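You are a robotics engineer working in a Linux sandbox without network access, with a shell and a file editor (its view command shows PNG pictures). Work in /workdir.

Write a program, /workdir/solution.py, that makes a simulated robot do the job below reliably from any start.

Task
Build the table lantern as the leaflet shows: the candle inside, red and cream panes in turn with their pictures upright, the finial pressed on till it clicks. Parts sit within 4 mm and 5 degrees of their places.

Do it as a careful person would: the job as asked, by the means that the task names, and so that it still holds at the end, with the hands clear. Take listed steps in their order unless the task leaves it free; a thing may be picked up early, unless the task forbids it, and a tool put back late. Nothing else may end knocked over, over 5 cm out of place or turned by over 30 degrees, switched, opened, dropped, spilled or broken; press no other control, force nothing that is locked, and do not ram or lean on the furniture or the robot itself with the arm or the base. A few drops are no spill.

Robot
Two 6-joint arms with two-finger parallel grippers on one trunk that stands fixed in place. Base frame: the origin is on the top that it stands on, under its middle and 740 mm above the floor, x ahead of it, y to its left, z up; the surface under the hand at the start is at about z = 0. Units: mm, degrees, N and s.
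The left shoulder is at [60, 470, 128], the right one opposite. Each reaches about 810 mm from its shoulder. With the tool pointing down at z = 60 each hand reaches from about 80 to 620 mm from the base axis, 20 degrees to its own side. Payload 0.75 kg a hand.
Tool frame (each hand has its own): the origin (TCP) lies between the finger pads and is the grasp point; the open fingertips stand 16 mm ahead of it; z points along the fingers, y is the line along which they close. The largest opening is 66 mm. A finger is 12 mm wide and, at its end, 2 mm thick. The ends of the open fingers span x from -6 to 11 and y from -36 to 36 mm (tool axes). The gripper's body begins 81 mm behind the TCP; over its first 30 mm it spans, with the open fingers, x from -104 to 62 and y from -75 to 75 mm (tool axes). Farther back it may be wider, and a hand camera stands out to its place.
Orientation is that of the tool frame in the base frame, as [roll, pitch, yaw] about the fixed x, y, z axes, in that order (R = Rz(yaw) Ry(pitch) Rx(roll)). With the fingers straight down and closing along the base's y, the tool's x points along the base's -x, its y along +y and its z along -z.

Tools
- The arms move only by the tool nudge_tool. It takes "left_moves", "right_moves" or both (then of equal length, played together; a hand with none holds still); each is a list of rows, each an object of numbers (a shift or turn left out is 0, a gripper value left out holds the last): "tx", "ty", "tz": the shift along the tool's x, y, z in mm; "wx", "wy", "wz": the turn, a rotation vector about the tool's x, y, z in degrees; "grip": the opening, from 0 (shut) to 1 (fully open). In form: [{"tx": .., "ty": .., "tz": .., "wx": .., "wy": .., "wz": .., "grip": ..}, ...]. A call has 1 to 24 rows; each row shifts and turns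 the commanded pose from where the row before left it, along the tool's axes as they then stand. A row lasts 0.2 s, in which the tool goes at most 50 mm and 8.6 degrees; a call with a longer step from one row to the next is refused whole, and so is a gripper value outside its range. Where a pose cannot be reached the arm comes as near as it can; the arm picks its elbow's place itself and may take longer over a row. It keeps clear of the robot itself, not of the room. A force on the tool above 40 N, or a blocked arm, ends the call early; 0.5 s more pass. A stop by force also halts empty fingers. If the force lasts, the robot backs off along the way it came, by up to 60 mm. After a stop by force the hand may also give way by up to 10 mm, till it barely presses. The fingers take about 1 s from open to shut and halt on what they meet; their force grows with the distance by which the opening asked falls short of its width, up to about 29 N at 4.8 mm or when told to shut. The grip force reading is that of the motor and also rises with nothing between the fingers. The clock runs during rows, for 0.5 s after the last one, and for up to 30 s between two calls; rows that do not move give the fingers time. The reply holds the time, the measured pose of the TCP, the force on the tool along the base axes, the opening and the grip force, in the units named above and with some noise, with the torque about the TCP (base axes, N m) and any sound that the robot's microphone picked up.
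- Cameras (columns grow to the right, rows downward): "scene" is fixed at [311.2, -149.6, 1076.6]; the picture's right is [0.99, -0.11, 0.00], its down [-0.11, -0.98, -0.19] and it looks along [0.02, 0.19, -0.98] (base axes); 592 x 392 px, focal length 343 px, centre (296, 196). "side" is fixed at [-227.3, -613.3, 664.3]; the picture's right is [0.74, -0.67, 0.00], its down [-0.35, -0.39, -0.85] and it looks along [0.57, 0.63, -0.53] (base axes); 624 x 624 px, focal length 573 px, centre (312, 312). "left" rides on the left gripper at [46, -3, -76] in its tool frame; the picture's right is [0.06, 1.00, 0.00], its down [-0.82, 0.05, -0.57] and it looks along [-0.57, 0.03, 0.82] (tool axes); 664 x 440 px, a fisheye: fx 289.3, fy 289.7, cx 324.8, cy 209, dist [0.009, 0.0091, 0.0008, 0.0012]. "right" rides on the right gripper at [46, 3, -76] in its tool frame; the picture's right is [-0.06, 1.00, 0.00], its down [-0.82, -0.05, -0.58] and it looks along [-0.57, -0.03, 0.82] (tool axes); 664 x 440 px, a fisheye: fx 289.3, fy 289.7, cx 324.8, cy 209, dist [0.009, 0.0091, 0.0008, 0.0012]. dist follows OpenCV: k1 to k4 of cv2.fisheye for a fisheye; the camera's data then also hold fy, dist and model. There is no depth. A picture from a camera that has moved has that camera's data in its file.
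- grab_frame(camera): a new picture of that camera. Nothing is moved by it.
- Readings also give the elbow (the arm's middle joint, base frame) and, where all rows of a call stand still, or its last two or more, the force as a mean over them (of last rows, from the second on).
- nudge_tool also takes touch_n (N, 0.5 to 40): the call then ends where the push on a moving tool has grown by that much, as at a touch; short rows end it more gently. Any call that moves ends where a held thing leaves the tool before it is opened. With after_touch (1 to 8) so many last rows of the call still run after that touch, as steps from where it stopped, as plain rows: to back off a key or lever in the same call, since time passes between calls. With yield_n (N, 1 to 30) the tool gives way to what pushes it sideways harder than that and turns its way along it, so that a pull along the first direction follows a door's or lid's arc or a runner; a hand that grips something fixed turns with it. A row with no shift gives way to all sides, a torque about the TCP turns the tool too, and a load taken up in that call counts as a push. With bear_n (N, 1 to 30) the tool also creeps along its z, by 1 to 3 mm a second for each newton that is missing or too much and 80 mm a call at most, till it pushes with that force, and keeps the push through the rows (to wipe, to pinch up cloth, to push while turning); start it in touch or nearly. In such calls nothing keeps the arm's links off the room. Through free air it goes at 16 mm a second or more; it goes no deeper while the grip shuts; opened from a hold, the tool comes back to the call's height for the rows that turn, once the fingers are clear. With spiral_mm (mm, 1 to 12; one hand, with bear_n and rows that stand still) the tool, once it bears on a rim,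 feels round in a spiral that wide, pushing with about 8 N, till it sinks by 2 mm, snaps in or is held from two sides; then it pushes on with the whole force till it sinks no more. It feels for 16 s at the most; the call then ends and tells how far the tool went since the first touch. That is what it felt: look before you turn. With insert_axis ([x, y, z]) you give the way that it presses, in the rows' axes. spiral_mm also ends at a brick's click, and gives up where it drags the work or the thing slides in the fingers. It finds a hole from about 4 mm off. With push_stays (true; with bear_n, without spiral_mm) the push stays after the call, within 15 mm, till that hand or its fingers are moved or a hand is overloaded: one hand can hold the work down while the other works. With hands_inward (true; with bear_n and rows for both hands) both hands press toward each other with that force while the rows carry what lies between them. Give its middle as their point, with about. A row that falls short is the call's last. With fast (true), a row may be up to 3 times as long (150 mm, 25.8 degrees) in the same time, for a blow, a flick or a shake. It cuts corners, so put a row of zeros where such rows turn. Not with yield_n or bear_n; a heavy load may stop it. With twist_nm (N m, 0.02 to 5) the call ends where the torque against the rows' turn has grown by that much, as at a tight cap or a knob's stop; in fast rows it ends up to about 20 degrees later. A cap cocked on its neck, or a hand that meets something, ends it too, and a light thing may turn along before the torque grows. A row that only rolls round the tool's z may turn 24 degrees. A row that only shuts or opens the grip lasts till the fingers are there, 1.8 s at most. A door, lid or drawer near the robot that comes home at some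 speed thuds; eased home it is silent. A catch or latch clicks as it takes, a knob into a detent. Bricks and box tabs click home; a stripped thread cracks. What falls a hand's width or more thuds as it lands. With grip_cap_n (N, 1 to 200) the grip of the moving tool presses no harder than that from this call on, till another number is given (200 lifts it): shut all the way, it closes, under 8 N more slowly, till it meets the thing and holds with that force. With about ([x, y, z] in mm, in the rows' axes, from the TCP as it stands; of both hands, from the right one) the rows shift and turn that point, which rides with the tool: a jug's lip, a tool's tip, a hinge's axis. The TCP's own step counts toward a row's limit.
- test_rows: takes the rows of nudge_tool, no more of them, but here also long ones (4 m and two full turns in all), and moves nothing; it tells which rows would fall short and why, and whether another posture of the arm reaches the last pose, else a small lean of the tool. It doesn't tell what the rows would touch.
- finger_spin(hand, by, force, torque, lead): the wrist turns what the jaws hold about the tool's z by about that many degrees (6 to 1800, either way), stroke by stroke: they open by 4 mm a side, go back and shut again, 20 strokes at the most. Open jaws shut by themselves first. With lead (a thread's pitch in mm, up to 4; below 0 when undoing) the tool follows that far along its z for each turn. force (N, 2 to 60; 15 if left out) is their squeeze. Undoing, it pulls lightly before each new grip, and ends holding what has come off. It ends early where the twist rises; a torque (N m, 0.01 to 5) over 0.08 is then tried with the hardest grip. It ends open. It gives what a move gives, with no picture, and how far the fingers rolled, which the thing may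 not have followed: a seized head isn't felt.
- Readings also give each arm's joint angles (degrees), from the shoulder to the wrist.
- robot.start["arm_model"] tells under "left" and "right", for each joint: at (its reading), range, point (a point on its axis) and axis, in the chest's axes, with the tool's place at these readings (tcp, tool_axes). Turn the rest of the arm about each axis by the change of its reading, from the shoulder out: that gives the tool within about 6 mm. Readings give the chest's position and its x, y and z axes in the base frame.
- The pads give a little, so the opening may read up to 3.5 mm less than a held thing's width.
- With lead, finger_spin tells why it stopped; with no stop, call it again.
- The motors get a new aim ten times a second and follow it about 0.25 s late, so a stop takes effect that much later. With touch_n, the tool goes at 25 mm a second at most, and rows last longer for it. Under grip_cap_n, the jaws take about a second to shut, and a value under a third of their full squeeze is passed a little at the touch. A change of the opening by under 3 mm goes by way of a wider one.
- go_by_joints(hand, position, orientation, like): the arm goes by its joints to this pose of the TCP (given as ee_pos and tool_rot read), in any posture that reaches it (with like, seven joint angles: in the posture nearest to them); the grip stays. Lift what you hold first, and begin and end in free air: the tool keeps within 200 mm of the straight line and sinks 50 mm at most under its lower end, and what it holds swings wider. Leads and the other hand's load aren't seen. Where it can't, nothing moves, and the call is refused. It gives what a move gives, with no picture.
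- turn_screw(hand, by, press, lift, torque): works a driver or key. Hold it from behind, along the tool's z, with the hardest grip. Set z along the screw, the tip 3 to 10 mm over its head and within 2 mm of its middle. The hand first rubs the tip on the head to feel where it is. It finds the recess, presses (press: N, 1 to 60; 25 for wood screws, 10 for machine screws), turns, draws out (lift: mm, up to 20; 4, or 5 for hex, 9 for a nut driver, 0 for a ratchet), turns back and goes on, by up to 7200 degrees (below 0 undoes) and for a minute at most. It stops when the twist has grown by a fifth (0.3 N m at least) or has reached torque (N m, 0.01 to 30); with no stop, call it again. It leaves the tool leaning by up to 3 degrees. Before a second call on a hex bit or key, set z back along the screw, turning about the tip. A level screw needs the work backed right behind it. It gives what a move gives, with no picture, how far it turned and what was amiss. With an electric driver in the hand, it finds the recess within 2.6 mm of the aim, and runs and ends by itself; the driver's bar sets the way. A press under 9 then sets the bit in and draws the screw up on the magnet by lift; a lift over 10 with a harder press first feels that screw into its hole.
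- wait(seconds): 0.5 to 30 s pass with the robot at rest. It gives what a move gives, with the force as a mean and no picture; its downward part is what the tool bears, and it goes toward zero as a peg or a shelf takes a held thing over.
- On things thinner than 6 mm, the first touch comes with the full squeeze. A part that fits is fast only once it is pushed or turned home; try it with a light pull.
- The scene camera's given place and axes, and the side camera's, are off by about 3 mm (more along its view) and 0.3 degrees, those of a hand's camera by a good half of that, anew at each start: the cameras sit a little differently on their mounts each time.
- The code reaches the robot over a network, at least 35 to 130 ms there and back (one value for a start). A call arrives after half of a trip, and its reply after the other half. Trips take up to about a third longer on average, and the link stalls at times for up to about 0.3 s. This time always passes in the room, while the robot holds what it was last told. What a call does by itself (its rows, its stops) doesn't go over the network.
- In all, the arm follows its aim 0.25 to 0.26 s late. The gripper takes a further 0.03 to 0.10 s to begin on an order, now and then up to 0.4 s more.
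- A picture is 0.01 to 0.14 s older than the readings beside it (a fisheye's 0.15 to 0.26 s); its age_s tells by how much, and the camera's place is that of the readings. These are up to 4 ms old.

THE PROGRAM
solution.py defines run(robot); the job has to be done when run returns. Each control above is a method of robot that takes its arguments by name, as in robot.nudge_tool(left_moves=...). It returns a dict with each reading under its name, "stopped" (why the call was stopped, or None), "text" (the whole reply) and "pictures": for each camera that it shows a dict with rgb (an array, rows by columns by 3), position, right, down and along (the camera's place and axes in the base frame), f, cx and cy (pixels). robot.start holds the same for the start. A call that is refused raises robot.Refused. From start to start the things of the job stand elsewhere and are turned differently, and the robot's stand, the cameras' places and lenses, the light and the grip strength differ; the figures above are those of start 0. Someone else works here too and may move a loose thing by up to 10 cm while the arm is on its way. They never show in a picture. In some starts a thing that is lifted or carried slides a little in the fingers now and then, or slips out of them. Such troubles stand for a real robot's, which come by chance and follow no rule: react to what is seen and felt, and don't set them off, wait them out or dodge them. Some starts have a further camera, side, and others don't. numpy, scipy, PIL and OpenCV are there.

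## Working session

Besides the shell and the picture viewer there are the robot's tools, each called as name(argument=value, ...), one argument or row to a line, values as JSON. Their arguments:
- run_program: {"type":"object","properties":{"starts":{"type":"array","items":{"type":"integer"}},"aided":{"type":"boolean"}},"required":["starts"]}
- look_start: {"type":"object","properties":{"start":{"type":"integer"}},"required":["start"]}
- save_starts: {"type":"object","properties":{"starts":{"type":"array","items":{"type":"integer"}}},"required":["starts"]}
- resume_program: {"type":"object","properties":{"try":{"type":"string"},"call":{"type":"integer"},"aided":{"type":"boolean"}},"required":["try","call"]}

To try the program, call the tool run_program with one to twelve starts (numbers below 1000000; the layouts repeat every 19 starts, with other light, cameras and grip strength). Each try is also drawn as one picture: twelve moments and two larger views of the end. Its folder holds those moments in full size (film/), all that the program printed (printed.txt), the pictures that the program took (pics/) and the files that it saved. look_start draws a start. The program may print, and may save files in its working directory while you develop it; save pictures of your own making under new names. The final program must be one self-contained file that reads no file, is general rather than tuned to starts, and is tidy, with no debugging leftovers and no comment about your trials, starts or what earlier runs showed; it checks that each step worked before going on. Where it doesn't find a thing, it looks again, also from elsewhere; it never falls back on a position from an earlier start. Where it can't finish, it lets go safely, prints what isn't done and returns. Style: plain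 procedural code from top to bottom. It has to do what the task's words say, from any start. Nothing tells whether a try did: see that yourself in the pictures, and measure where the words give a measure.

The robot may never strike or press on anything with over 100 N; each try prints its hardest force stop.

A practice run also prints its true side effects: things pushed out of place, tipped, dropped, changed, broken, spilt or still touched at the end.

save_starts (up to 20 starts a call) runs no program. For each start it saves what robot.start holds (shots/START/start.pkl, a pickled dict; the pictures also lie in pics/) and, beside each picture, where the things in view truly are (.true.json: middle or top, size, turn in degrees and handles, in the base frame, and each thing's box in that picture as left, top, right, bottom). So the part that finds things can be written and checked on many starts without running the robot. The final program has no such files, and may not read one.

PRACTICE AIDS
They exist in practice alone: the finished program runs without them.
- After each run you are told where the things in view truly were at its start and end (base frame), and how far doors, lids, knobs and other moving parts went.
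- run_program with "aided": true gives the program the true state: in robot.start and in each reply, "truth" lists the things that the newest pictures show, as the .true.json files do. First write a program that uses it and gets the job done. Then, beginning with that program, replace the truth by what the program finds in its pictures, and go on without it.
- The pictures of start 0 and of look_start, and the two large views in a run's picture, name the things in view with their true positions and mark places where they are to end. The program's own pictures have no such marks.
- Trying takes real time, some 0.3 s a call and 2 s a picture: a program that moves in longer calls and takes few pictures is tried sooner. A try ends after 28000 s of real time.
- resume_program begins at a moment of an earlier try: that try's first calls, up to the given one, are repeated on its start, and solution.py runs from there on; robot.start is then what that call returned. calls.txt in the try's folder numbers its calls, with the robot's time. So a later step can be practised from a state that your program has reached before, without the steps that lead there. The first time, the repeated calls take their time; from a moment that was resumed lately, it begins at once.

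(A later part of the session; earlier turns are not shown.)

```bash
cd /workdir && cat src/h_room.py src/i_plan.py
```

```text
# ---------------------------------------------------------------- the parts and the room around them
# A part has a pose, 'at', in a frame: that of a large thing, of a hand, or of the table (None).

def column(radius, z0, z1, count=10):
    return np.r_[ring(radius, z0, count), ring(radius, z1, count)]


PAD = np.array([2.5, 0, 10])


def make_holds(grip, pitches, widths, style='top', cost=0.0):
    """Ways to hold a part with the TCP at grip, the better ones first. Only those of the style 'top' serve to mount it.
    widths: the opening to take it, while it is held, and to let it go."""
    return [dict(zip(('open', 'width', 'let go'), widths), grasp=grip_pose(grip, 0, pitch), tilt=0, style=style, cost=cost + 0.25 * rank)
            for rank, pitch in enumerate(pitches)]


def side_holds(height, angles, widths, cost):
    """Ways to hold a part that lies on its side. angles: the tool's pitch to the part's axis, and the
    part's tilt when it is set down; from a small tilt it falls onto its foot."""
    return [dict(hold, grasp=hold['grasp'] @ pose(-PAD), tilt=tilt) for pitch, tilt in angles
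            for hold in make_holds((0, 0, height), [pitch], widths, 'side', cost)]


def make_kind(outline, hulls, turns, holds, depths, play):
    """turns: how many turns about its axis leave it alike.
    depths: how far it goes into its seat, and how far the hand takes it. play: its room in the seat."""
    return dict(outline=outline, bodies=[solid(hull) for hull in hulls], skin=np.concatenate(hulls),
                turns=np.arange(turns) * 360.0 / turns, holds=holds, hold=holds[0],
                depth=depths[0], carried=depths[1], play=play)


LYING_DOWN = [(pitch, np.sign(pitch) * 90) for pitch in (90, -90, 110, -115, 70, -65)]
CANDLE_WIDTHS, FINIAL_WIDTHS = (62, 36.3, 50), (38, 24.4, 36)
KINDS = {
    'candle': make_kind(candle_outline, [column(18.8, 0, 57), column(3, 57, 74, 5)], 24,
                        make_holds((0, 0, 48), (10, 20, 30), CANDLE_WIDTHS)
                        + side_holds(38, [(65, 10), (-60, -14), (55, 5), (-50, -8), (70, 14)], CANDLE_WIDTHS, 0.5)
                        + side_holds(30, LYING_DOWN, CANDLE_WIDTHS, 4.0), (16.0, 15.0), 1.3),
    'pane': make_kind(pane_outline, [np.concatenate([box(-2.2, 2.2, -y, y, 0.2, 112.7) for y in (8, 24.45)])], 2,
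                      make_holds((0, 0, 112), (20, 25, 15, 30), (62, 48.4, 55)), (16.0, 11.5), 0.9),
    'post': make_kind(post_outline, [column(6.2, PEG, POST_HEIGHT - PEG), column(3, 0, POST_HEIGHT, 5)], 24,
                      make_holds((-2, 0, 124.5), (20, 28), (30, 11.7, 22)), (12.0, 7.5), 2.2),
    'roof': make_kind(roof_outline, [np.concatenate([ring(r, 0, 18) for r in (25, 50, 71)] + [column(82, 0, 14, 6)]),
                                     np.r_[column(95, 14, 17, 6), ring(82, 14, 6, 30), ring(24, 39)], column(16.5, 39, 57.7)], 6,
                      make_holds((0, 0, 62), (10, 20), (60, 33.3, 50)), (12.0, 12.0), 2.5),
    'finial': make_kind(finial_outline, [column(12.5, 0, 15), column(7, 15, 36, 6)], 24,
                        make_holds((0, 0, 21), (10, 20, 0, 30), FINIAL_WIDTHS)
                        + make_holds((0, 0, 36), (10, 20, 0), (32, 16.6, 32), 'ball', 0.8)
                        + side_holds(9, [(65, 22), (-60, -27), (55, 14), (-50, -18), (70, 27)], FINIAL_WIDTHS, 0.5)
                        + side_holds(8, LYING_DOWN, FINIAL_WIDTHS, 4.0), (13.0, 13.0), 1.2)}

POST_TURNS = np.r_[0, np.arange(75, 286, 15)]
SWAYING_BODIES = {'candle': solid(column(19.5, 0, 57, 16)), 'post': solid(column(7.5, PEG, POST_HEIGHT)),
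                  'pane': solid(np.r_[box(-2.6, 2.6, -24.8, 24.8, 16, 17), box(-6.5, 6.5, -25.8, 25.8, 113, 114)])}

ROOF_LEVEL = 126.0
CANDLE_SEAT, ROOF_SEAT, FINIAL_SEAT = flat(0, 0, FLOOR), flat(0, 0, ROOF_LEVEL), flat(0, 0, KNOB_TOP)
PANE_SEATS = [flat(0, 0, FLOOR, 30 + 60 * k) @ flat(SLOT_RING, 0) for k in range(6)]
POST_SEATS = [flat(0, 0, DECK - PEG, 60 * k) @ flat(HOLE_RING, 0) for k in range(6)]
RACKED_PANES = [flat(x, y, 5) for x in (0, 90) for y in (-90, 0, 90)]
RACKED_POSTS = [flat(-105, y, 7) for y in np.arange(-112.5, 113, 45)]

PLINTH_BODIES = [solid(column(PLINTH_RADIUS - 0.3, 0, DECK - 0.3, 6)), solid(column(FLANGE_RADIUS, 0, FLANGE_TOP, 6))]
TRUNK_BODIES = [solid(column(58, 0, 110)), solid(column(34, 0, 900))]
LEAFLET_BODY = solid([(x, y, z) for y in (-230, 230) for x, z in ((-4, 0), (160, 285), (160, 0))])
WALL_BODIES = [solid(box(370, 500, -1200, 500, 0, 900)), solid(box(-800, 500, 325, 500, 0, 900))]


def rim_bodies(half_x, half_y):
    return [solid(box(*sorted((s * half_x, s * (half_x - 5))), -half_y, half_y, 0, TRAY_RIM)) for s in (1, -1)] \
        + [solid(box(-half_x, half_x, *sorted((s * half_y, s * (half_y - 5))), 0, TRAY_RIM)) for s in (1, -1)]


TRAY_BODIES, RACK_TRAY_BODIES = rim_bodies(*TRAY), rim_bodies(*RACK_TRAY)


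def add_part(world, name, kind, frame, at):
    part = dict(KINDS[kind], name=name, kind=kind, frame=frame, at=at, home=(frame, at), seat=None,
                found=True, seated=False, tries=0, misses=[])
    world['parts'].append(part)
    return part


def part_named(world, name):
    return next(part for part in world['parts'] if part['name'] == name)


def held_part(world, side):
    return next((part for part in world['parts'] if part['frame'] == side), None)


def frame_pose(world, frame):
    if frame is None:
        return np.eye(4)
    return tool_pose(world, frame) if frame in SIDES else thing_pose(world, frame)


def part_pose(world, part):
    return frame_pose(world, part['frame']) @ part['at']


def note_place(world, part, frame, at):
    if part['kind'] == 'roof':
        set_thing(world, 'roof', frame_pose(world, frame) @ at, 1.5, 1)
        frame, at = 'roof', np.eye(4)
    part.update(frame=frame, at=at, found=True)


def middle_of(world, part):
    return apply(part_pose(world, part), (0, 0, part['skin'][:, 2].max() / 2))


def resting(T):
    """Pose T of a round part without its turn about its own axis: upright, or tipped about its level y axis."""
    if lean_of(T) < 8:
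        return flat(*T[:3, 3])
    return flat(*T[:3, 3], bearing_of(T[:3, 2])) @ pose(turn=(0, lean_of(T), 0))


def tipped(part, tilt):
    """The part's pose when it is tipped about its y axis, with its lowest point at the height 0."""
    T = pose(turn=(0, tilt, 0))
    return raised(T, -apply(T, part['skin'])[:, 2].min()) if tilt else T


def work_bodies(world, without=(), held=False):
    """The things on the table, as (planes, pose)."""
    bodies = []
    for name, pieces in (('plinth', PLINTH_BODIES), ('rack', BAR_BODIES)):
        if name in world['known'] and name not in without:
            bodies += [(body, thing_pose(world, name)) for body in pieces]
    for part in world['parts']:
        if part['found'] and part['name'] not in without and (held or part['frame'] not in SIDES):
            bodies += [(body, part_pose(world, part)) for body in part['bodies']]
    return bodies


def tray_bodies(world):
    bodies = [] if world['tray'] is None else [(body, world['tray']) for body in TRAY_BODIES]
    if 'rack' in world['known']:
        bodies += [(body, thing_pose(world, 'rack') @ flat(RACK_TRAY_SHIFT, 0)) for body in RACK_TRAY_BODIES]
    return bodies


def wall_bodies(world):
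    """The robot's trunk, the leaflet, and the walls of the corner in which the rack stands."""
    bodies = [(body, np.eye(4)) for body in TRUNK_BODIES]
    if world['leaflet'] is not None:
        bodies.append((LEAFLET_BODY, world['leaflet']))
    if 'rack' in world['known']:
        bodies += [(body, thing_pose(world, 'rack')) for body in WALL_BODIES]
    return bodies


def stacked(bodies):
    """All the bodies' planes in base axes, as one array."""
    planes = [planes @ inv(T) for planes, T in bodies] or [np.array([[0, 0, 0, 1e3]])]
    most = max(map(len, planes))
    return np.array([np.resize(some, (most, 4)) for some in planes], np.float32)


def distances(stack, points):
    """How far each point is from the nearest body, or a little less."""
    lifted = np.c_[points, np.ones(len(points))].astype(np.float32)
    return (stack.reshape(-1, 4) @ lifted.T).reshape(stack.shape[:2] + (-1,)).max(1).min(0)


def slab_points(x0, x1, y0, y1, levels):
    x, y = np.linspace(x0, x1, int((x1 - x0) / 12) + 2), np.linspace(y0, y1, int((y1 - y0) / 12) + 2)
    return [(a, b, z) for z in levels for a in x for b in y if z == levels[0] or a in x[[0, -1]] or b in y[[0, -1]]]


HAND_POINTS = np.array(slab_points(-40, 40, -75, 75, (-81, -125)) + slab_points(-104, 62, -28, 28, (-81, -135))
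                       + slab_points(50, 62, -22, 22, (-66,)))
FINGER_POINTS = np.array([(x * half, y * thick, z) for z, half, thick in (
    (17, 8, 3), (8, 10, 7), (-4, 12, 12), (-18, 15, 18), (-32, 18, 24), (-50, 29, 30), (-70, 29, 45))
    for x in (-1, 0, 1) for y in (0, 1)])
LIMB_RADIUS, ELBOW_RADIUS, WRIST_LENGTH = 40.0, 76.0, 200.0


def finger_points(opening):
    one = FINGER_POINTS + (0, opening / 2, 0)
    return np.r_[one, one * (1, -1, 1)]


def limb_points(world, side, q):
    joints = links(world[side]['chain'], q)[2]
    return np.r_[np.linspace(joints[1], joints[2], 4)[2:], np.linspace(joints[2], joints[4], 8)[1:], joints[5:]]


def arm_bodies(world, side):
    """Rough bodies of an arm, for what it hides from the scene camera."""
    joints = links(world[side]['chain'], world[side]['q'])[2]
    lump = box(-35, 35, -35, 35, -35, 35)
    return [(solid(np.r_[lump + joints[a], lump + joints[b]]), np.eye(4)) for a, b in ((1, 2), (2, 4), (4, 5))] \
        + [(solid(np.r_[HAND_POINTS, finger_points(66)]), tool_pose(world, side))]


# ---------------------------------------------------------------- choosing postures and ways

MARGIN = 16.0
JOINT_ROOM, JOINT_EASE = np.array([5, 5, 27, 5, 3, 8]), np.array([20, 20, 25, 20, 15, 60])


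def shoulder_of(world, side):
    return world[side]['chain']['points'][1]


def joint_cost(world, side, q):
    """Grows as joints near their limits or the arm is stretched; infinite where that is too near."""
    if q is None:
        return np.inf
    limits = world[side]['chain']['range']
    room = np.minimum(q - limits[:, 0], limits[:, 1] - q) - JOINT_ROOM
    if (room < 0).any() or q[4] < 15:
        return np.inf
    return (np.maximum(1 - room / JOINT_EASE, 0) ** 2).sum() + (q[3] / 60) ** 2


def joints_at(world, side, T):
    """The readings for a tool pose with the elbow up and the wrist bent down, or None."""
    wrist = apply(T, (0, 0, -WRIST_LENGTH)) - shoulder_of(world, side)
    if norm(wrist) > 605:
        return None
    chain, bend = world[side]['chain'], 2 * np.arccos(norm(wrist) / 606) / DEG
    slope = np.arcsin(wrist[2] / norm(wrist)) / DEG - bend / 2
    guess = np.array([bearing_of(wrist) * chain['axes'][0, 2], 79 - slope - bend, bend + 11, 0, 80 + slope, 0])
    tool, axes, _ = links(chain, guess)
    guess[5] = wrap(yaw_of(T) - yaw_of(tool)) * np.sign(axes[5, 2])
    q = joints_for(world, side, T, guess)
    return None if q is None else wrap(q)


def surroundings(world, without=(), more=()):
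    return dict(work=stacked(work_bodies(world, without) + tray_bodies(world) + list(more)), walls=stacked(wall_bodies(world)))


def room_for(around, points, radius=0.0):
    """The room that these points have. The walls' bodies have the margin in them already."""
    return min(distances(around['work'], points).min(), distances(around['walls'], points).min() + MARGIN) - radius


def arm_room(world, side, q, around):
    limbs, hand = limb_points(world, side, q), apply(tool_pose(world, side, q), HAND_POINTS)
    return min(room_for(around, hand), hand[:, 2].min(),
               room_for(around, limbs, LIMB_RADIUS), room_for(around, limbs[1:2], ELBOW_RADIUS))


def stance_cost(world, side, T, lift, around, opening=None):
    """How awkward it is to have the tool at T and to rise straight up from there."""
    cost = 0.0
    for height, weight in ((lift, 0.5), (0, 1.0)):
        q = joints_at(world, side, raised(T, height))
        cost += weight * joint_cost(world, side, q)
        room = arm_room(world, side, q, around) if cost < np.inf else 0.0
        if room < MARGIN:
            return np.inf
        cost += weight * max(1 - (room - MARGIN) / 25, 0) ** 2
    if opening is not None:
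        room = room_for(around, apply(T, finger_points(opening)))
        cost += 4 * max(1 - room / 12, 0) ** 2 if room > 2.5 else np.inf
    return cost


def easiest(world, side, poses, lift, around, opening=None):
    """The cost and the number of the least awkward of these poses of the tool."""
    costs = [stance_cost(world, side, T, lift, around, opening) for T in poses]
    return min(costs), int(np.argmin(costs))


def joint_line(world, side, a, b):
    count = max(norm(tool_pose(world, side, a)[:3, 3] - tool_pose(world, side, b)[:3, 3]) / 36, np.abs(b - a).max() / 6.5)
    return list(np.linspace(a, b, int(count) + 2)[1:])


def moving_room(world, side, q, around):
    """The room of the arm with its fingers and what they hold."""
    points, part = finger_points(world[side]['opening']), held_part(world, side)
    if part:
        points = np.r_[points, apply(part['at'], part['skin'])]
    points = apply(tool_pose(world, side, q), points)
    return min(arm_room(world, side, q, around), room_for(around, points), points[:, 2].min() - TRAY_FLOOR)


def ways_up(world, side, q, around):
    """Paths straight up from q that end in free air. Beyond its reach the arm swings up from the shoulder."""
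    path, ways, room = [q], [], moving_room(world, side, q, around)
    for _ in range(20):
        if room >= MARGIN:
            ways.append(list(path))
        higher = joints_for(world, side, raised(tool_pose(world, side, path[-1]), 12), path[-1])
        straight = joint_cost(world, side, higher) < np.inf
        if not straight:
            higher = path[-1] - (0, 1.5, 0, 0, 0, 0)
        before, room = room, moving_room(world, side, higher, around)
        if len(ways) == 12 or (not straight and room < min(before - 1, MARGIN)):
            break
        path.append(higher)
    return ways


def route(world, side, start, goal, around):
    """A clear path of joint readings: up, across and down. None if there is none."""
    ups, downs = ways_up(world, side, start, around), ways_up(world, side, goal, around)
    pairs = [(up, down) for up in ups[::2] + ups[-1:] for down in downs[::2] + downs[-1:]]
    for up, down in sorted(pairs, key=lambda pair: len(pair[0]) + len(pair[1]) + 0.1 * abs(len(pair[0]) - len(pair[1]))):
        across = joint_line(world, side, up[-1], down[-1])
        fine = np.linspace(up[-1], down[-1], 2 * len(across) + 1)[1:-1]
        if all(moving_room(world, side, q, around) >= MARGIN - 4 for q in fine):
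            corner = [up[-1]] * 2 * (len(up) > 1)
            return up[1:2] + up[2:-1:2] + corner + across + down[:0:-2] + down[1:2] + [goal]
    return None


def park_pose(world, side):
    return grip_pose(shoulder_of(world, side) + (210, 0, 140), 0, 10)


def move(world, side, path, learning=True, mover=None):
    """Follows a path, and makes sure that the arm got through and still has what it held."""
    done = mover(world, side, path) if mover else drive(world, side, path, learning)
    part = held_part(world, side)
    if part and (world[side]['opening'] < 3 or 'left the tool' in str(world['reply']['stopped'])):
        part.update(frame=None, at=part_pose(world, part), found=False)
        set_grip(world, side, part['hold']['open'])
        raise Trouble('the %s slipped out of the fingers' % part['name'])
    if not done:
        raise Trouble('the %s arm was held up (%s)' % (side, world['reply']['stopped'] or 'it fell short'))


def travel(world, side, T):
    """Takes the tool to T, with the other arm out of the way."""
    park(world, other(side))
    go_round(world, side, T)


def go_round(world, side, T):
    """Takes the tool to T, over and around all that is known."""
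    goal, around = joints_at(world, side, T), surroundings(world)
    if goal is None:
        raise Trouble('the %s arm cannot reach there' % side)
    path = route(world, side, world[side]['q'], goal, around)
    for y in (0.5, 1.0) if path is None else ():
        via = joints_at(world, side, grip_pose((280, y * shoulder_of(world, side)[1], 300), 0, 20))
        halves = route(world, side, world[side]['q'], via, around), route(world, side, via, goal, around)
        if path is None and None not in halves:
            path = halves[0] + halves[1]
    if path is None:
        raise Trouble('the %s arm has no clear way' % side)
    move(world, side, path)


def straight(world, side, T, stride=12.0, learning=True, mover=None):
    path = line_path(world, side, [T], stride)
    if path is None:
        raise Trouble('the %s arm cannot reach there' % side)
    move(world, side, path, learning, mover)


def rise(world, side, height, stride=8.0):
    straight(world, side, raised(tool_pose(world, side), height), stride)


SLACK = np.array([0.15, 0.15, 0.2, 0.3, 0.25, 0.25])


def settle(world, side, T, tolerance, point=(0, 0, 0), tries=5):
    """Comes down onto T again and again till the point of the tool is well placed.
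    Each time all joints back off first, so that they arrive with the same lag."""
    q = joints_for(world, side, T, world[side]['q'])
    above = None if q is None else joints_for(world, side, raised(T, 8), q)
    if above is None:
        raise Trouble('the %s arm cannot reach there' % side)
    back = above + np.sign(above - q) * SLACK
    for k in range(tries):
        move(world, side, [back, back, (back + q) / 2, q])
        miss = apply(tool_pose(world, side), point) - apply(T, point)
        if norm(miss * (1, 1, 0.3)) < tolerance * (1 + 0.15 * k):
            break


def park(world, side):
    if norm(tool_pose(world, side)[:3, 3] - park_pose(world, side)[:3, 3]) > 40:
        go_round(world, side, park_pose(world, side))


def other(side):
    return SIDES[1 - SIDES.index(side)]
```

```bash
cd /workdir && cat src/j_look.py
```

```text
# ---------------------------------------------------------------- looking

def clear_scene_view(world):
    """A picture from the scene camera with both arms drawn back."""
    for side in SIDES:
        park(world, side)
    view = take_picture(world, 'scene')
    view['blocks'] = arm_bodies(world, 'left') + arm_bodies(world, 'right')
    return view


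def viewing_pose(world, side, target, swing=0.0, distance=150.0):
    """The cost and the pose for looking at a point, from about swing degrees off the arm's own direction."""
    around, ahead = surroundings(world), bearing_of(target - shoulder_of(world, side)) + swing
    best = np.inf, None
    for extra, far, pitch, turn in sorted(((far / 60 + abs(pitch - 15) / 40 + abs(turn) / 60, far, pitch, turn)
                                           for far in (0, 45, 90, 140) for pitch in (0, 15, 30, 45) for turn in range(-120, 121, 30))):
        if extra < best[0]:
            T = grip_pose(target, ahead + turn, pitch) @ pose((0, 0, -distance - far))
            cost = extra + stance_cost(world, side, T, 0, around)
            spare = 0 if world[side]['calibrated'] else 25
            if cost < best[0] and moving_room(world, side, joints_at(world, side, T), around) > MARGIN + spare:
                best = cost, T
    return best


def look_at(world, side, target, swing=0.0, distance=150.0):
    """A picture of a point from a hand's camera, or None if the hand can get no view of it."""
    T = viewing_pose(world, side, np.array(target, float), swing, distance)[1]
    if T is None:
        return None
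    travel(world, side, T)
    return hand_view(world, side)


def nearest_free_side(world, place):
    sides = [side for side in SIDES if not held_part(world, side)]
    return min(sides, key=lambda side: norm(shoulder_of(world, side)[:2] - place[:2]))


def lantern_outline(world, with_parts=False):
    """The plinth's outline where the parts on it leave it in view. As they may lean, their own edges
    count only if asked for, and then those that move least."""
    parts = [part for part in world['parts'] if part['frame'] == 'plinth' and part['found']]
    cover = [(SWAYING_BODIES[part['kind']], part['at']) for part in parts] + [(PLINTH_BODIES[0], np.eye(4))]

    def outline(eye):
        edges = plinth_outline(eye)
        edges = [edges[~hidden(eye, edges[:, :3], cover[:-1])]]
        for k, part in enumerate(parts if with_parts else ()):
            more = part['outline'](apply(inv(part['at']), eye))
            more = placed_edges(part['at'], more[(more[:, 2] > 60) == (part['kind'] != 'pane')][::3])
            edges.append(more[~hidden(eye, more[:, :3], cover[:k] + cover[k + 1:])])
        return np.concatenate(edges)

    return outline


def with_load(world, name):
    """The names of a thing and of what moves with it."""
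    return [name] + [part['name'] for part in world['parts'] if part['frame'] == name != 'rack']


def outline_in(world, view, name, bodies):
    if name != 'plinth':
        return rack_outline if name == 'rack' else roof_outline
    return lantern_outline(world, len(visible_edges(view, lantern_outline(world), thing_pose(world, name), bodies)) < 35)


def fit_large(world, view, name, yaws=(0,), extra=np.zeros((6, 6))):
    """Fits a large thing's outline in a hand's picture. None if it does not show there."""
    T, bodies = thing_pose(world, name), work_bodies(world, with_load(world, name), held=True)
    outline, spread = outline_in(world, view, name, bodies), 1.5 * doubt(world, view, T, name, extra)
    found = max((fit([view], outline, turned(T, yaw), spread, bodies) for yaw in yaws), key=lambda r: r['score'])
    share, count = (0.65, 40) if norm(spread[:3], axis=1).max() > 5 else (0.5, 15)
    return found if found['share'] >= share and found['count'] >= count else None


def see(world, view, name):
    """Finds a large thing in a hand's picture and learns from it. Its pose there, or None."""
    found = None if view is None else fit_large(world, view, name)
    if found is None:
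        return None
    learn(world, view, name, found)
    return found['T']


def see_lantern(world, view):
    """The plinth's pose; where it is out of the picture, a part on it shows that it has not moved."""
    T, bodies = thing_pose(world, 'plinth'), work_bodies(world, with_load(world, 'plinth'), held=True)
    if len(visible_edges(view, outline_in(world, view, 'plinth', bodies), T, bodies)) >= 25:
        base = see(world, view, 'plinth')
        if base is not None:
            return base
    parts = [part for part in world['parts'] if part['frame'] == 'plinth' and part['found']]
    parts.sort(key=lambda part: -len(visible_edges(view, part['outline'], T @ part['at'], work_bodies(world, [part['name']], True))))
    for part in parts[:2]:
        seen = see_part(world, view, part, T @ part['at'], 0.4, 1.5)
        if seen is not None and norm((seen - T @ part['at'])[:3, 3]) < 3.5:
            return T
    return None


def see_held(world, view, part, fresh=False):
    """Measures how a part has slid and swung in the fingers. False if it does not show there."""
    spin = 1.0 if len(part['turns']) < 12 else 0.003
    slack = spread_of((0.6, 0.4, 1.5), (0.5, 1.1, spin), np.eye(4), apply(inv(part['grasped']), PAD + (0, 0, 4)))
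    fits = []
    for at, size in ((part['at'], 1), (part['grasped'], 4))[fresh:]:
        T = view['tool'] @ at
        fits.append(fit([view], part['outline'], T, size * np.kron(np.eye(2), T[:3, :3]) @ slack, work_bodies(world, [part['name']])))
    best = fits[-1] if fits[-1]['score'] > fits[0]['score'] + 0.05 else fits[0]
    if best['share'] > 0.55:
        part['at'] = inv(view['tool']) @ best['T']
    return best['share'] > 0.55


def see_part(world, view, part, T, shift, lean):
    """Fits a part's outline near T in a hand's picture, and farther off if that fits badly. Its pose there, or None."""
    spin = 1.0 if len(part['turns']) < 12 or lean_of(T) > 20 else 0.003
    bodies, fits = work_bodies(world, [part['name']], held=True), []
    for size in (lean, 5.0):
        if not fits or fits[0]['share'] < 0.6:
            spread = 1.3 * doubt(world, view, T, part['frame'], spread_of(shift, (size, size, spin * size), T))
            fits.append(fit([view], part['outline'], T, spread, bodies))
    best = fits[-1] if fits[-1]['share'] > 0.6 and fits[-1]['score'] > fits[0]['score'] + 0.1 else fits[0]
    return best['T'] if best['share'] > (0.55 if part['frame'] is None else 0.4) and best['count'] > 20 else None


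TRAY_EDGE = np.concatenate([edge_line(np.multiply(a, TRAY + (0,)), np.multiply(b, TRAY + (0,)), np.add(a, b) / 2, 6, 16)
                            for a, b in zip(ring(2 ** 0.5, 0, 4, 45), ring(2 ** 0.5, 0, 4, 135))])


def see_tray(world, view):
    """Corrects the pose of the roof's tray from where its colour ends in a hand's picture."""
    if world['tray'] is None:
        return
    edge, eye, steps = placed_edges(world['tray'], TRAY_EDGE), view['T'][:3, 3], np.arange(-16, 16.1, 0.5)
    outward = edge[:, 6:9]
    edge[:, 2] = np.where(((eye - edge[:, :3]) * outward).sum(1) > 0, 2, TRAY_RIM - 1)
    points = edge[:, None, :3] + steps[:, None] * outward[:, None]
    green = sample(likeness(view, 'tray').astype(np.float32), project(view, points)) > 0.5
    seen = in_sight(view, points.reshape(-1, 3), work_bodies(world, held=True)).reshape(green.shape).all(1)
    offsets = steps[-1 - green[:, ::-1].argmax(1)]
    trust = (seen & (green.sum(1) > 6) & (offsets < 14)) * (100 / norm(eye - edge[:, :3], axis=1)) ** 4
    rates = np.c_[outward[:, :2], np.cross(edge[:, :3] - world['tray'][:3, 3], outward)[:, 2] * DEG]
    step = np.zeros(3)
    for cut in (20, 8, 4, 2):
        weight = trust / (1 + ((offsets - rates @ step) / cut) ** 2) ** 2
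        step = np.linalg.solve((rates.T * weight) @ rates + np.diag([0.03, 0.03, 0.5]), (rates.T * weight) @ offsets)
    world['tray'] = moved(world['tray'], np.r_[step[:2], 0, 0, 0, step[2]])


def middle_pixel(view, name, place, level):
    """The middle of the patch of a loose part's colour that shows at this place on its map."""
    z, far = level + ROUND_THINGS[name][0], 1.35 * ROUND_THINGS[name][3]
    like = likeness(view, name).astype(np.float32)
    for _ in range(3):
        points = np.insert(MAP_POINTS[norm(MAP_POINTS - place, axis=2) < far], 2, z, axis=1)
        weight = sample(like, project(view, points)) ** 2 * in_sight(view, points) + 1e-6
        place = weight @ points[:, :2] / weight.sum()
    return project(view, np.r_[place, z])


def flame_shows(view, candle, T):
    """Above zero if the picture has the flame's brassy colour where the candle at T would have its flame."""
    flame = apply(T, np.linspace((0, 0, 60), (0, 0, 71), 12))
    brassy = sample(likeness(view, 'finial').astype(np.float32), project(view, flame))
    return (brassy - 0.25) @ in_sight(view, flame, [(candle['bodies'][0], T)])


def see_loose(world, view, part, place):
    """The pose of the candle or the finial near a place, be it upright, lying or leaning. None if it is not there."""
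    bodies = work_bodies(world, [part['name']], held=True)
    score, place = round_places([view], part['name'], bodies, 1, place, level_at(world, place))[0]
    if score < 0.15:
        return None
    level = level_at(world, place)
    pixel = middle_pixel(view, part['name'], place, level)
    fits = [fit([view], part['outline'], flat(*place, level), spread_of((5, 5, 2.5), (0.7, 0.7, 0.01)), bodies)]
    for tilts in ((90,), (30, 60, 110)):
        if max(found['share'] for found in fits) < 0.72:
            for T in [flat(0, 0, level + 1.5, yaw) @ tipped(part, tilt) for tilt in tilts for yaw in range(0, 360, 30)]:
                middle = apply(T, (0, 0, 0.4 * part['skin'][:, 2].max()))
                T = pose(on_level(view, pixel, middle[2]) - middle) @ T
                spread = spread_of((4, 4, 2.5), 10, T, on_level(view, pixel, middle[2]))
                fits.append(fit([view], part['outline'], T, spread, bodies))
    best = max(fits, key=lambda found: found['score'])
    if best['share'] < 0.55 or best['count'] < 40:
        return None
    T = best['T']
    if part['kind'] == 'candle' and lean_of(T) > 45:
        T = max((T, T @ pose((0, 0, 57), (0, 180, 0))), key=lambda way_round: flame_shows(view, part, way_round))
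    return resting(T)


def taken(world, place, name):
    """Whether something else is known to be at this place. Once carried, the candle and the roof may be on the plinth."""
    above = name in ('candle', 'roof') and part_named(world, name)['seat'] is not None
    bodies = work_bodies(world, with_load(world, name) + with_load(world, 'plinth') * above) + wall_bodies(world)[2:]
    return distances(stacked(bodies), np.array([[*place, z] for z in (6, 16)])).min() < 3 or norm(place) < 55


def level_at(world, place):
    """The height of what a thing at this place would stand on."""
    if 'plinth' in world['known'] and norm(thing_pose(world, 'plinth')[:2, 3] - place) < 72:
        return DECK
    trays = [] if world['tray'] is None else [(world['tray'], TRAY)]
    trays.append((thing_pose(world, 'rack') @ flat(RACK_TRAY_SHIFT, 0), RACK_TRAY))
    return TRAY_FLOOR * any((np.abs(apply(inv(T), (*place, 0))[:2]) < half).all() for T, half in trays)


def confirm_large(world, name, place):
    """Goes to see whether the plinth or the roof is at this place, and takes in how it lies; it may be up on a tray's rim."""
    side, before, roof = nearest_free_side(world, place), thing_pose(world, name), part_named(world, 'roof')
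    built = name == 'roof' and roof['seated']
    T = flat(*place, ROOF_LEVEL if built else level_at(world, place) * (name == 'roof'), yaw_of(before))
    if name == 'roof':
        note_place(world, roof, None, T)
    if built:
        set_thing(world, 'plinth', T @ inv(before) @ thing_pose(world, 'plinth'), 10, 8)
    set_thing(world, name, T, 10, 8)
    view, askew = look_at(world, side, T[:3, 3] + (0, 0, 25)), world[side]['calibrated'] and not built
    found = view and fit_large(world, view, name, (0, -15, 15, -30, 30), askew * spread_of((0, 0, 3), (2.5, 2.5, 0)))
    if not found:
        return False
    seen = turned(found['T'], -60 * round(yaw_of(inv(T) @ found['T']) / 60))
    set_thing(world, name, seen if askew and lean_of(seen) > 2 else flat(*T[:3, 3], yaw_of(seen)), 10, 8)
    return see(world, view, name) is not None


def confirm_small(world, name, place):
    """Goes to see whether the candle or the finial is at this place, and takes in how it lies."""
    part = part_named(world, name)
    note_place(world, part, None, flat(*place, level_at(world, place)))
    view = look_at(world, nearest_free_side(world, place), part['at'][:3, 3] + (0, 0, 25), 0, 120)
    if view is None:
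        return False
    for large in ('plinth', 'roof'):
        if large in world['known'] and norm(thing_pose(world, large)[:2, 3] - place) < 200:
            see(world, view, large)
    see_tray(world, view)
    T = see_loose(world, view, part, place)
    if T is not None:
        part['at'] = T
    return T is not None


SEARCH_PLACES = [(110, -130), (110, 130), (60, -290), (260, -120), (380, -60), (300, 90), (220, -330), (400, -260)]


def locate(world, name, scene=None):
    """Finds the plinth, the roof, the candle or the finial: where it was last, from the scene camera, or with the hands' cameras."""
    tried, part = [], {} if name == 'plinth' else part_named(world, name)
    last = [] if scene else [middle_of(world, part)[:2] if part else thing_pose(world, name)[:2, 3]]
    for k, place in enumerate(last + [None] + SEARCH_PLACES):
        part['found'] = False
        if place is not None:
            view = look_at(world, nearest_free_side(world, np.array(place)), (*place, 0), 0, 260)
        else:
            view = scene or clear_scene_view(world)
        found = round_places([view], name, count=12, level=ROOF_LEVEL * (name == 'roof' and part['seated'])) if view else []
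        places = [at for score, at in found
                  if score > 0.25 and not taken(world, at, name) and sum(norm(at - old) < 25 for old in tried) < 2]
        for at in places[:2] + last * (k == 0):
            tried.append(at)
            if (confirm_large if name in LARGE else confirm_small)(world, name, at):
                return
            part['found'] = False
    raise Trouble('the %s cannot be found' % name)


def find_rack(world):
    """Measures the rack with the left hand's camera, and tells the red panes from the cream ones."""
    for swing, distance in ((30, 230), (0, 260), (60, 260)):
        view = look_at(world, 'left', apply(thing_pose(world, 'rack'), (0, 0, 20)), swing, distance)
        if see(world, view, 'rack') is not None:
            break
    else:
        raise Trouble('the rack cannot be found')
    panes = [part for part in world['parts'] if part['kind'] == 'pane']
    face = np.array([(0, y, z) for y in range(-18, 19, 6) for z in range(70, 105, 6)])
    red = np.ascontiguousarray(tints(view)[0])
    redness = [np.median(sample(red, project(view, apply(part_pose(world, pane), face)))) for pane in panes]
    for rank, k in enumerate(np.argsort(redness)[::-1]):
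        panes[k].update(name='%s pane %d' % ('red' if rank < 3 else 'cream', rank % 3 + 1), red=rank < 3)


def find_trays(world, scene):
    """Finds the rack, the roof's tray and the leaflet, roughly."""
    for place in (None, (300, 200), (250, 300)):
        view = scene if place is None else look_at(world, 'left', (*place, 0), 0, 330)
        score, rack = best_turned([view], 'tray', 8, rack_shape, 230, MAP_POINTS[..., 1] > 0) if view else (0, None)
        if score > 0.3:
            break
    else:
        raise Trouble('the rack cannot be found')
    set_thing(world, 'rack', rack, 8, 2.5)
    score, tray = best_turned([scene], 'tray', 8, tray_shape, 220, norm(MAP_POINTS - rack[:2, 3], axis=2) > 250)
    world['tray'] = tray if score > 0.3 else None
    score, leaflet = best_turned([scene], 'leaflet', 8, leaflet_shape, 210, MAP_POINTS[..., 0] > rack[0, 3] + 100)
    world['leaflet'] = leaflet if score > 0.15 else None


def survey(world):
    """Finds everything, and from several views of the plinth how each arm's readings are off."""
    world.update(parts=[], known=set())
    for side in SIDES:
        if tool_pose(world, side)[2, 3] < 240:
            drive(world, side, joint_line(world, side, world[side]['q'], world[side]['q'] - (0, 8, 0, 0, 0, 0)))
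        park(world, side)
    scene = clear_scene_view(world)
    find_trays(world, scene)
    add_part(world, 'candle', 'candle', None, np.eye(4))['found'] = False
    for k, at in enumerate(RACKED_PANES):
        add_part(world, 'pane %d' % (k + 1), 'pane', 'rack', at)
    for k, at in enumerate(RACKED_POSTS):
        add_part(world, 'post %d' % (k + 1), 'post', 'rack', at)
    for name in ('roof', 'finial'):
        add_part(world, name, name, None, np.eye(4))['found'] = False
    locate(world, 'plinth', scene)
    for side in ('right', 'left'):
        for swing, distance in ((0, 190), (-55, 150), (55, 140)):
            view = look_at(world, side, apply(thing_pose(world, 'plinth'), (0, 0, DECK)), swing, distance)
            if view and see(world, view, 'plinth') is None:
                locate(world, 'plinth')
        world[side]['calibrated'] = True
        if side == 'right':
            locate(world, 'roof', scene)
    find_rack(world)
    for name in ('finial', 'candle'):
        locate(world, name, scene)
```

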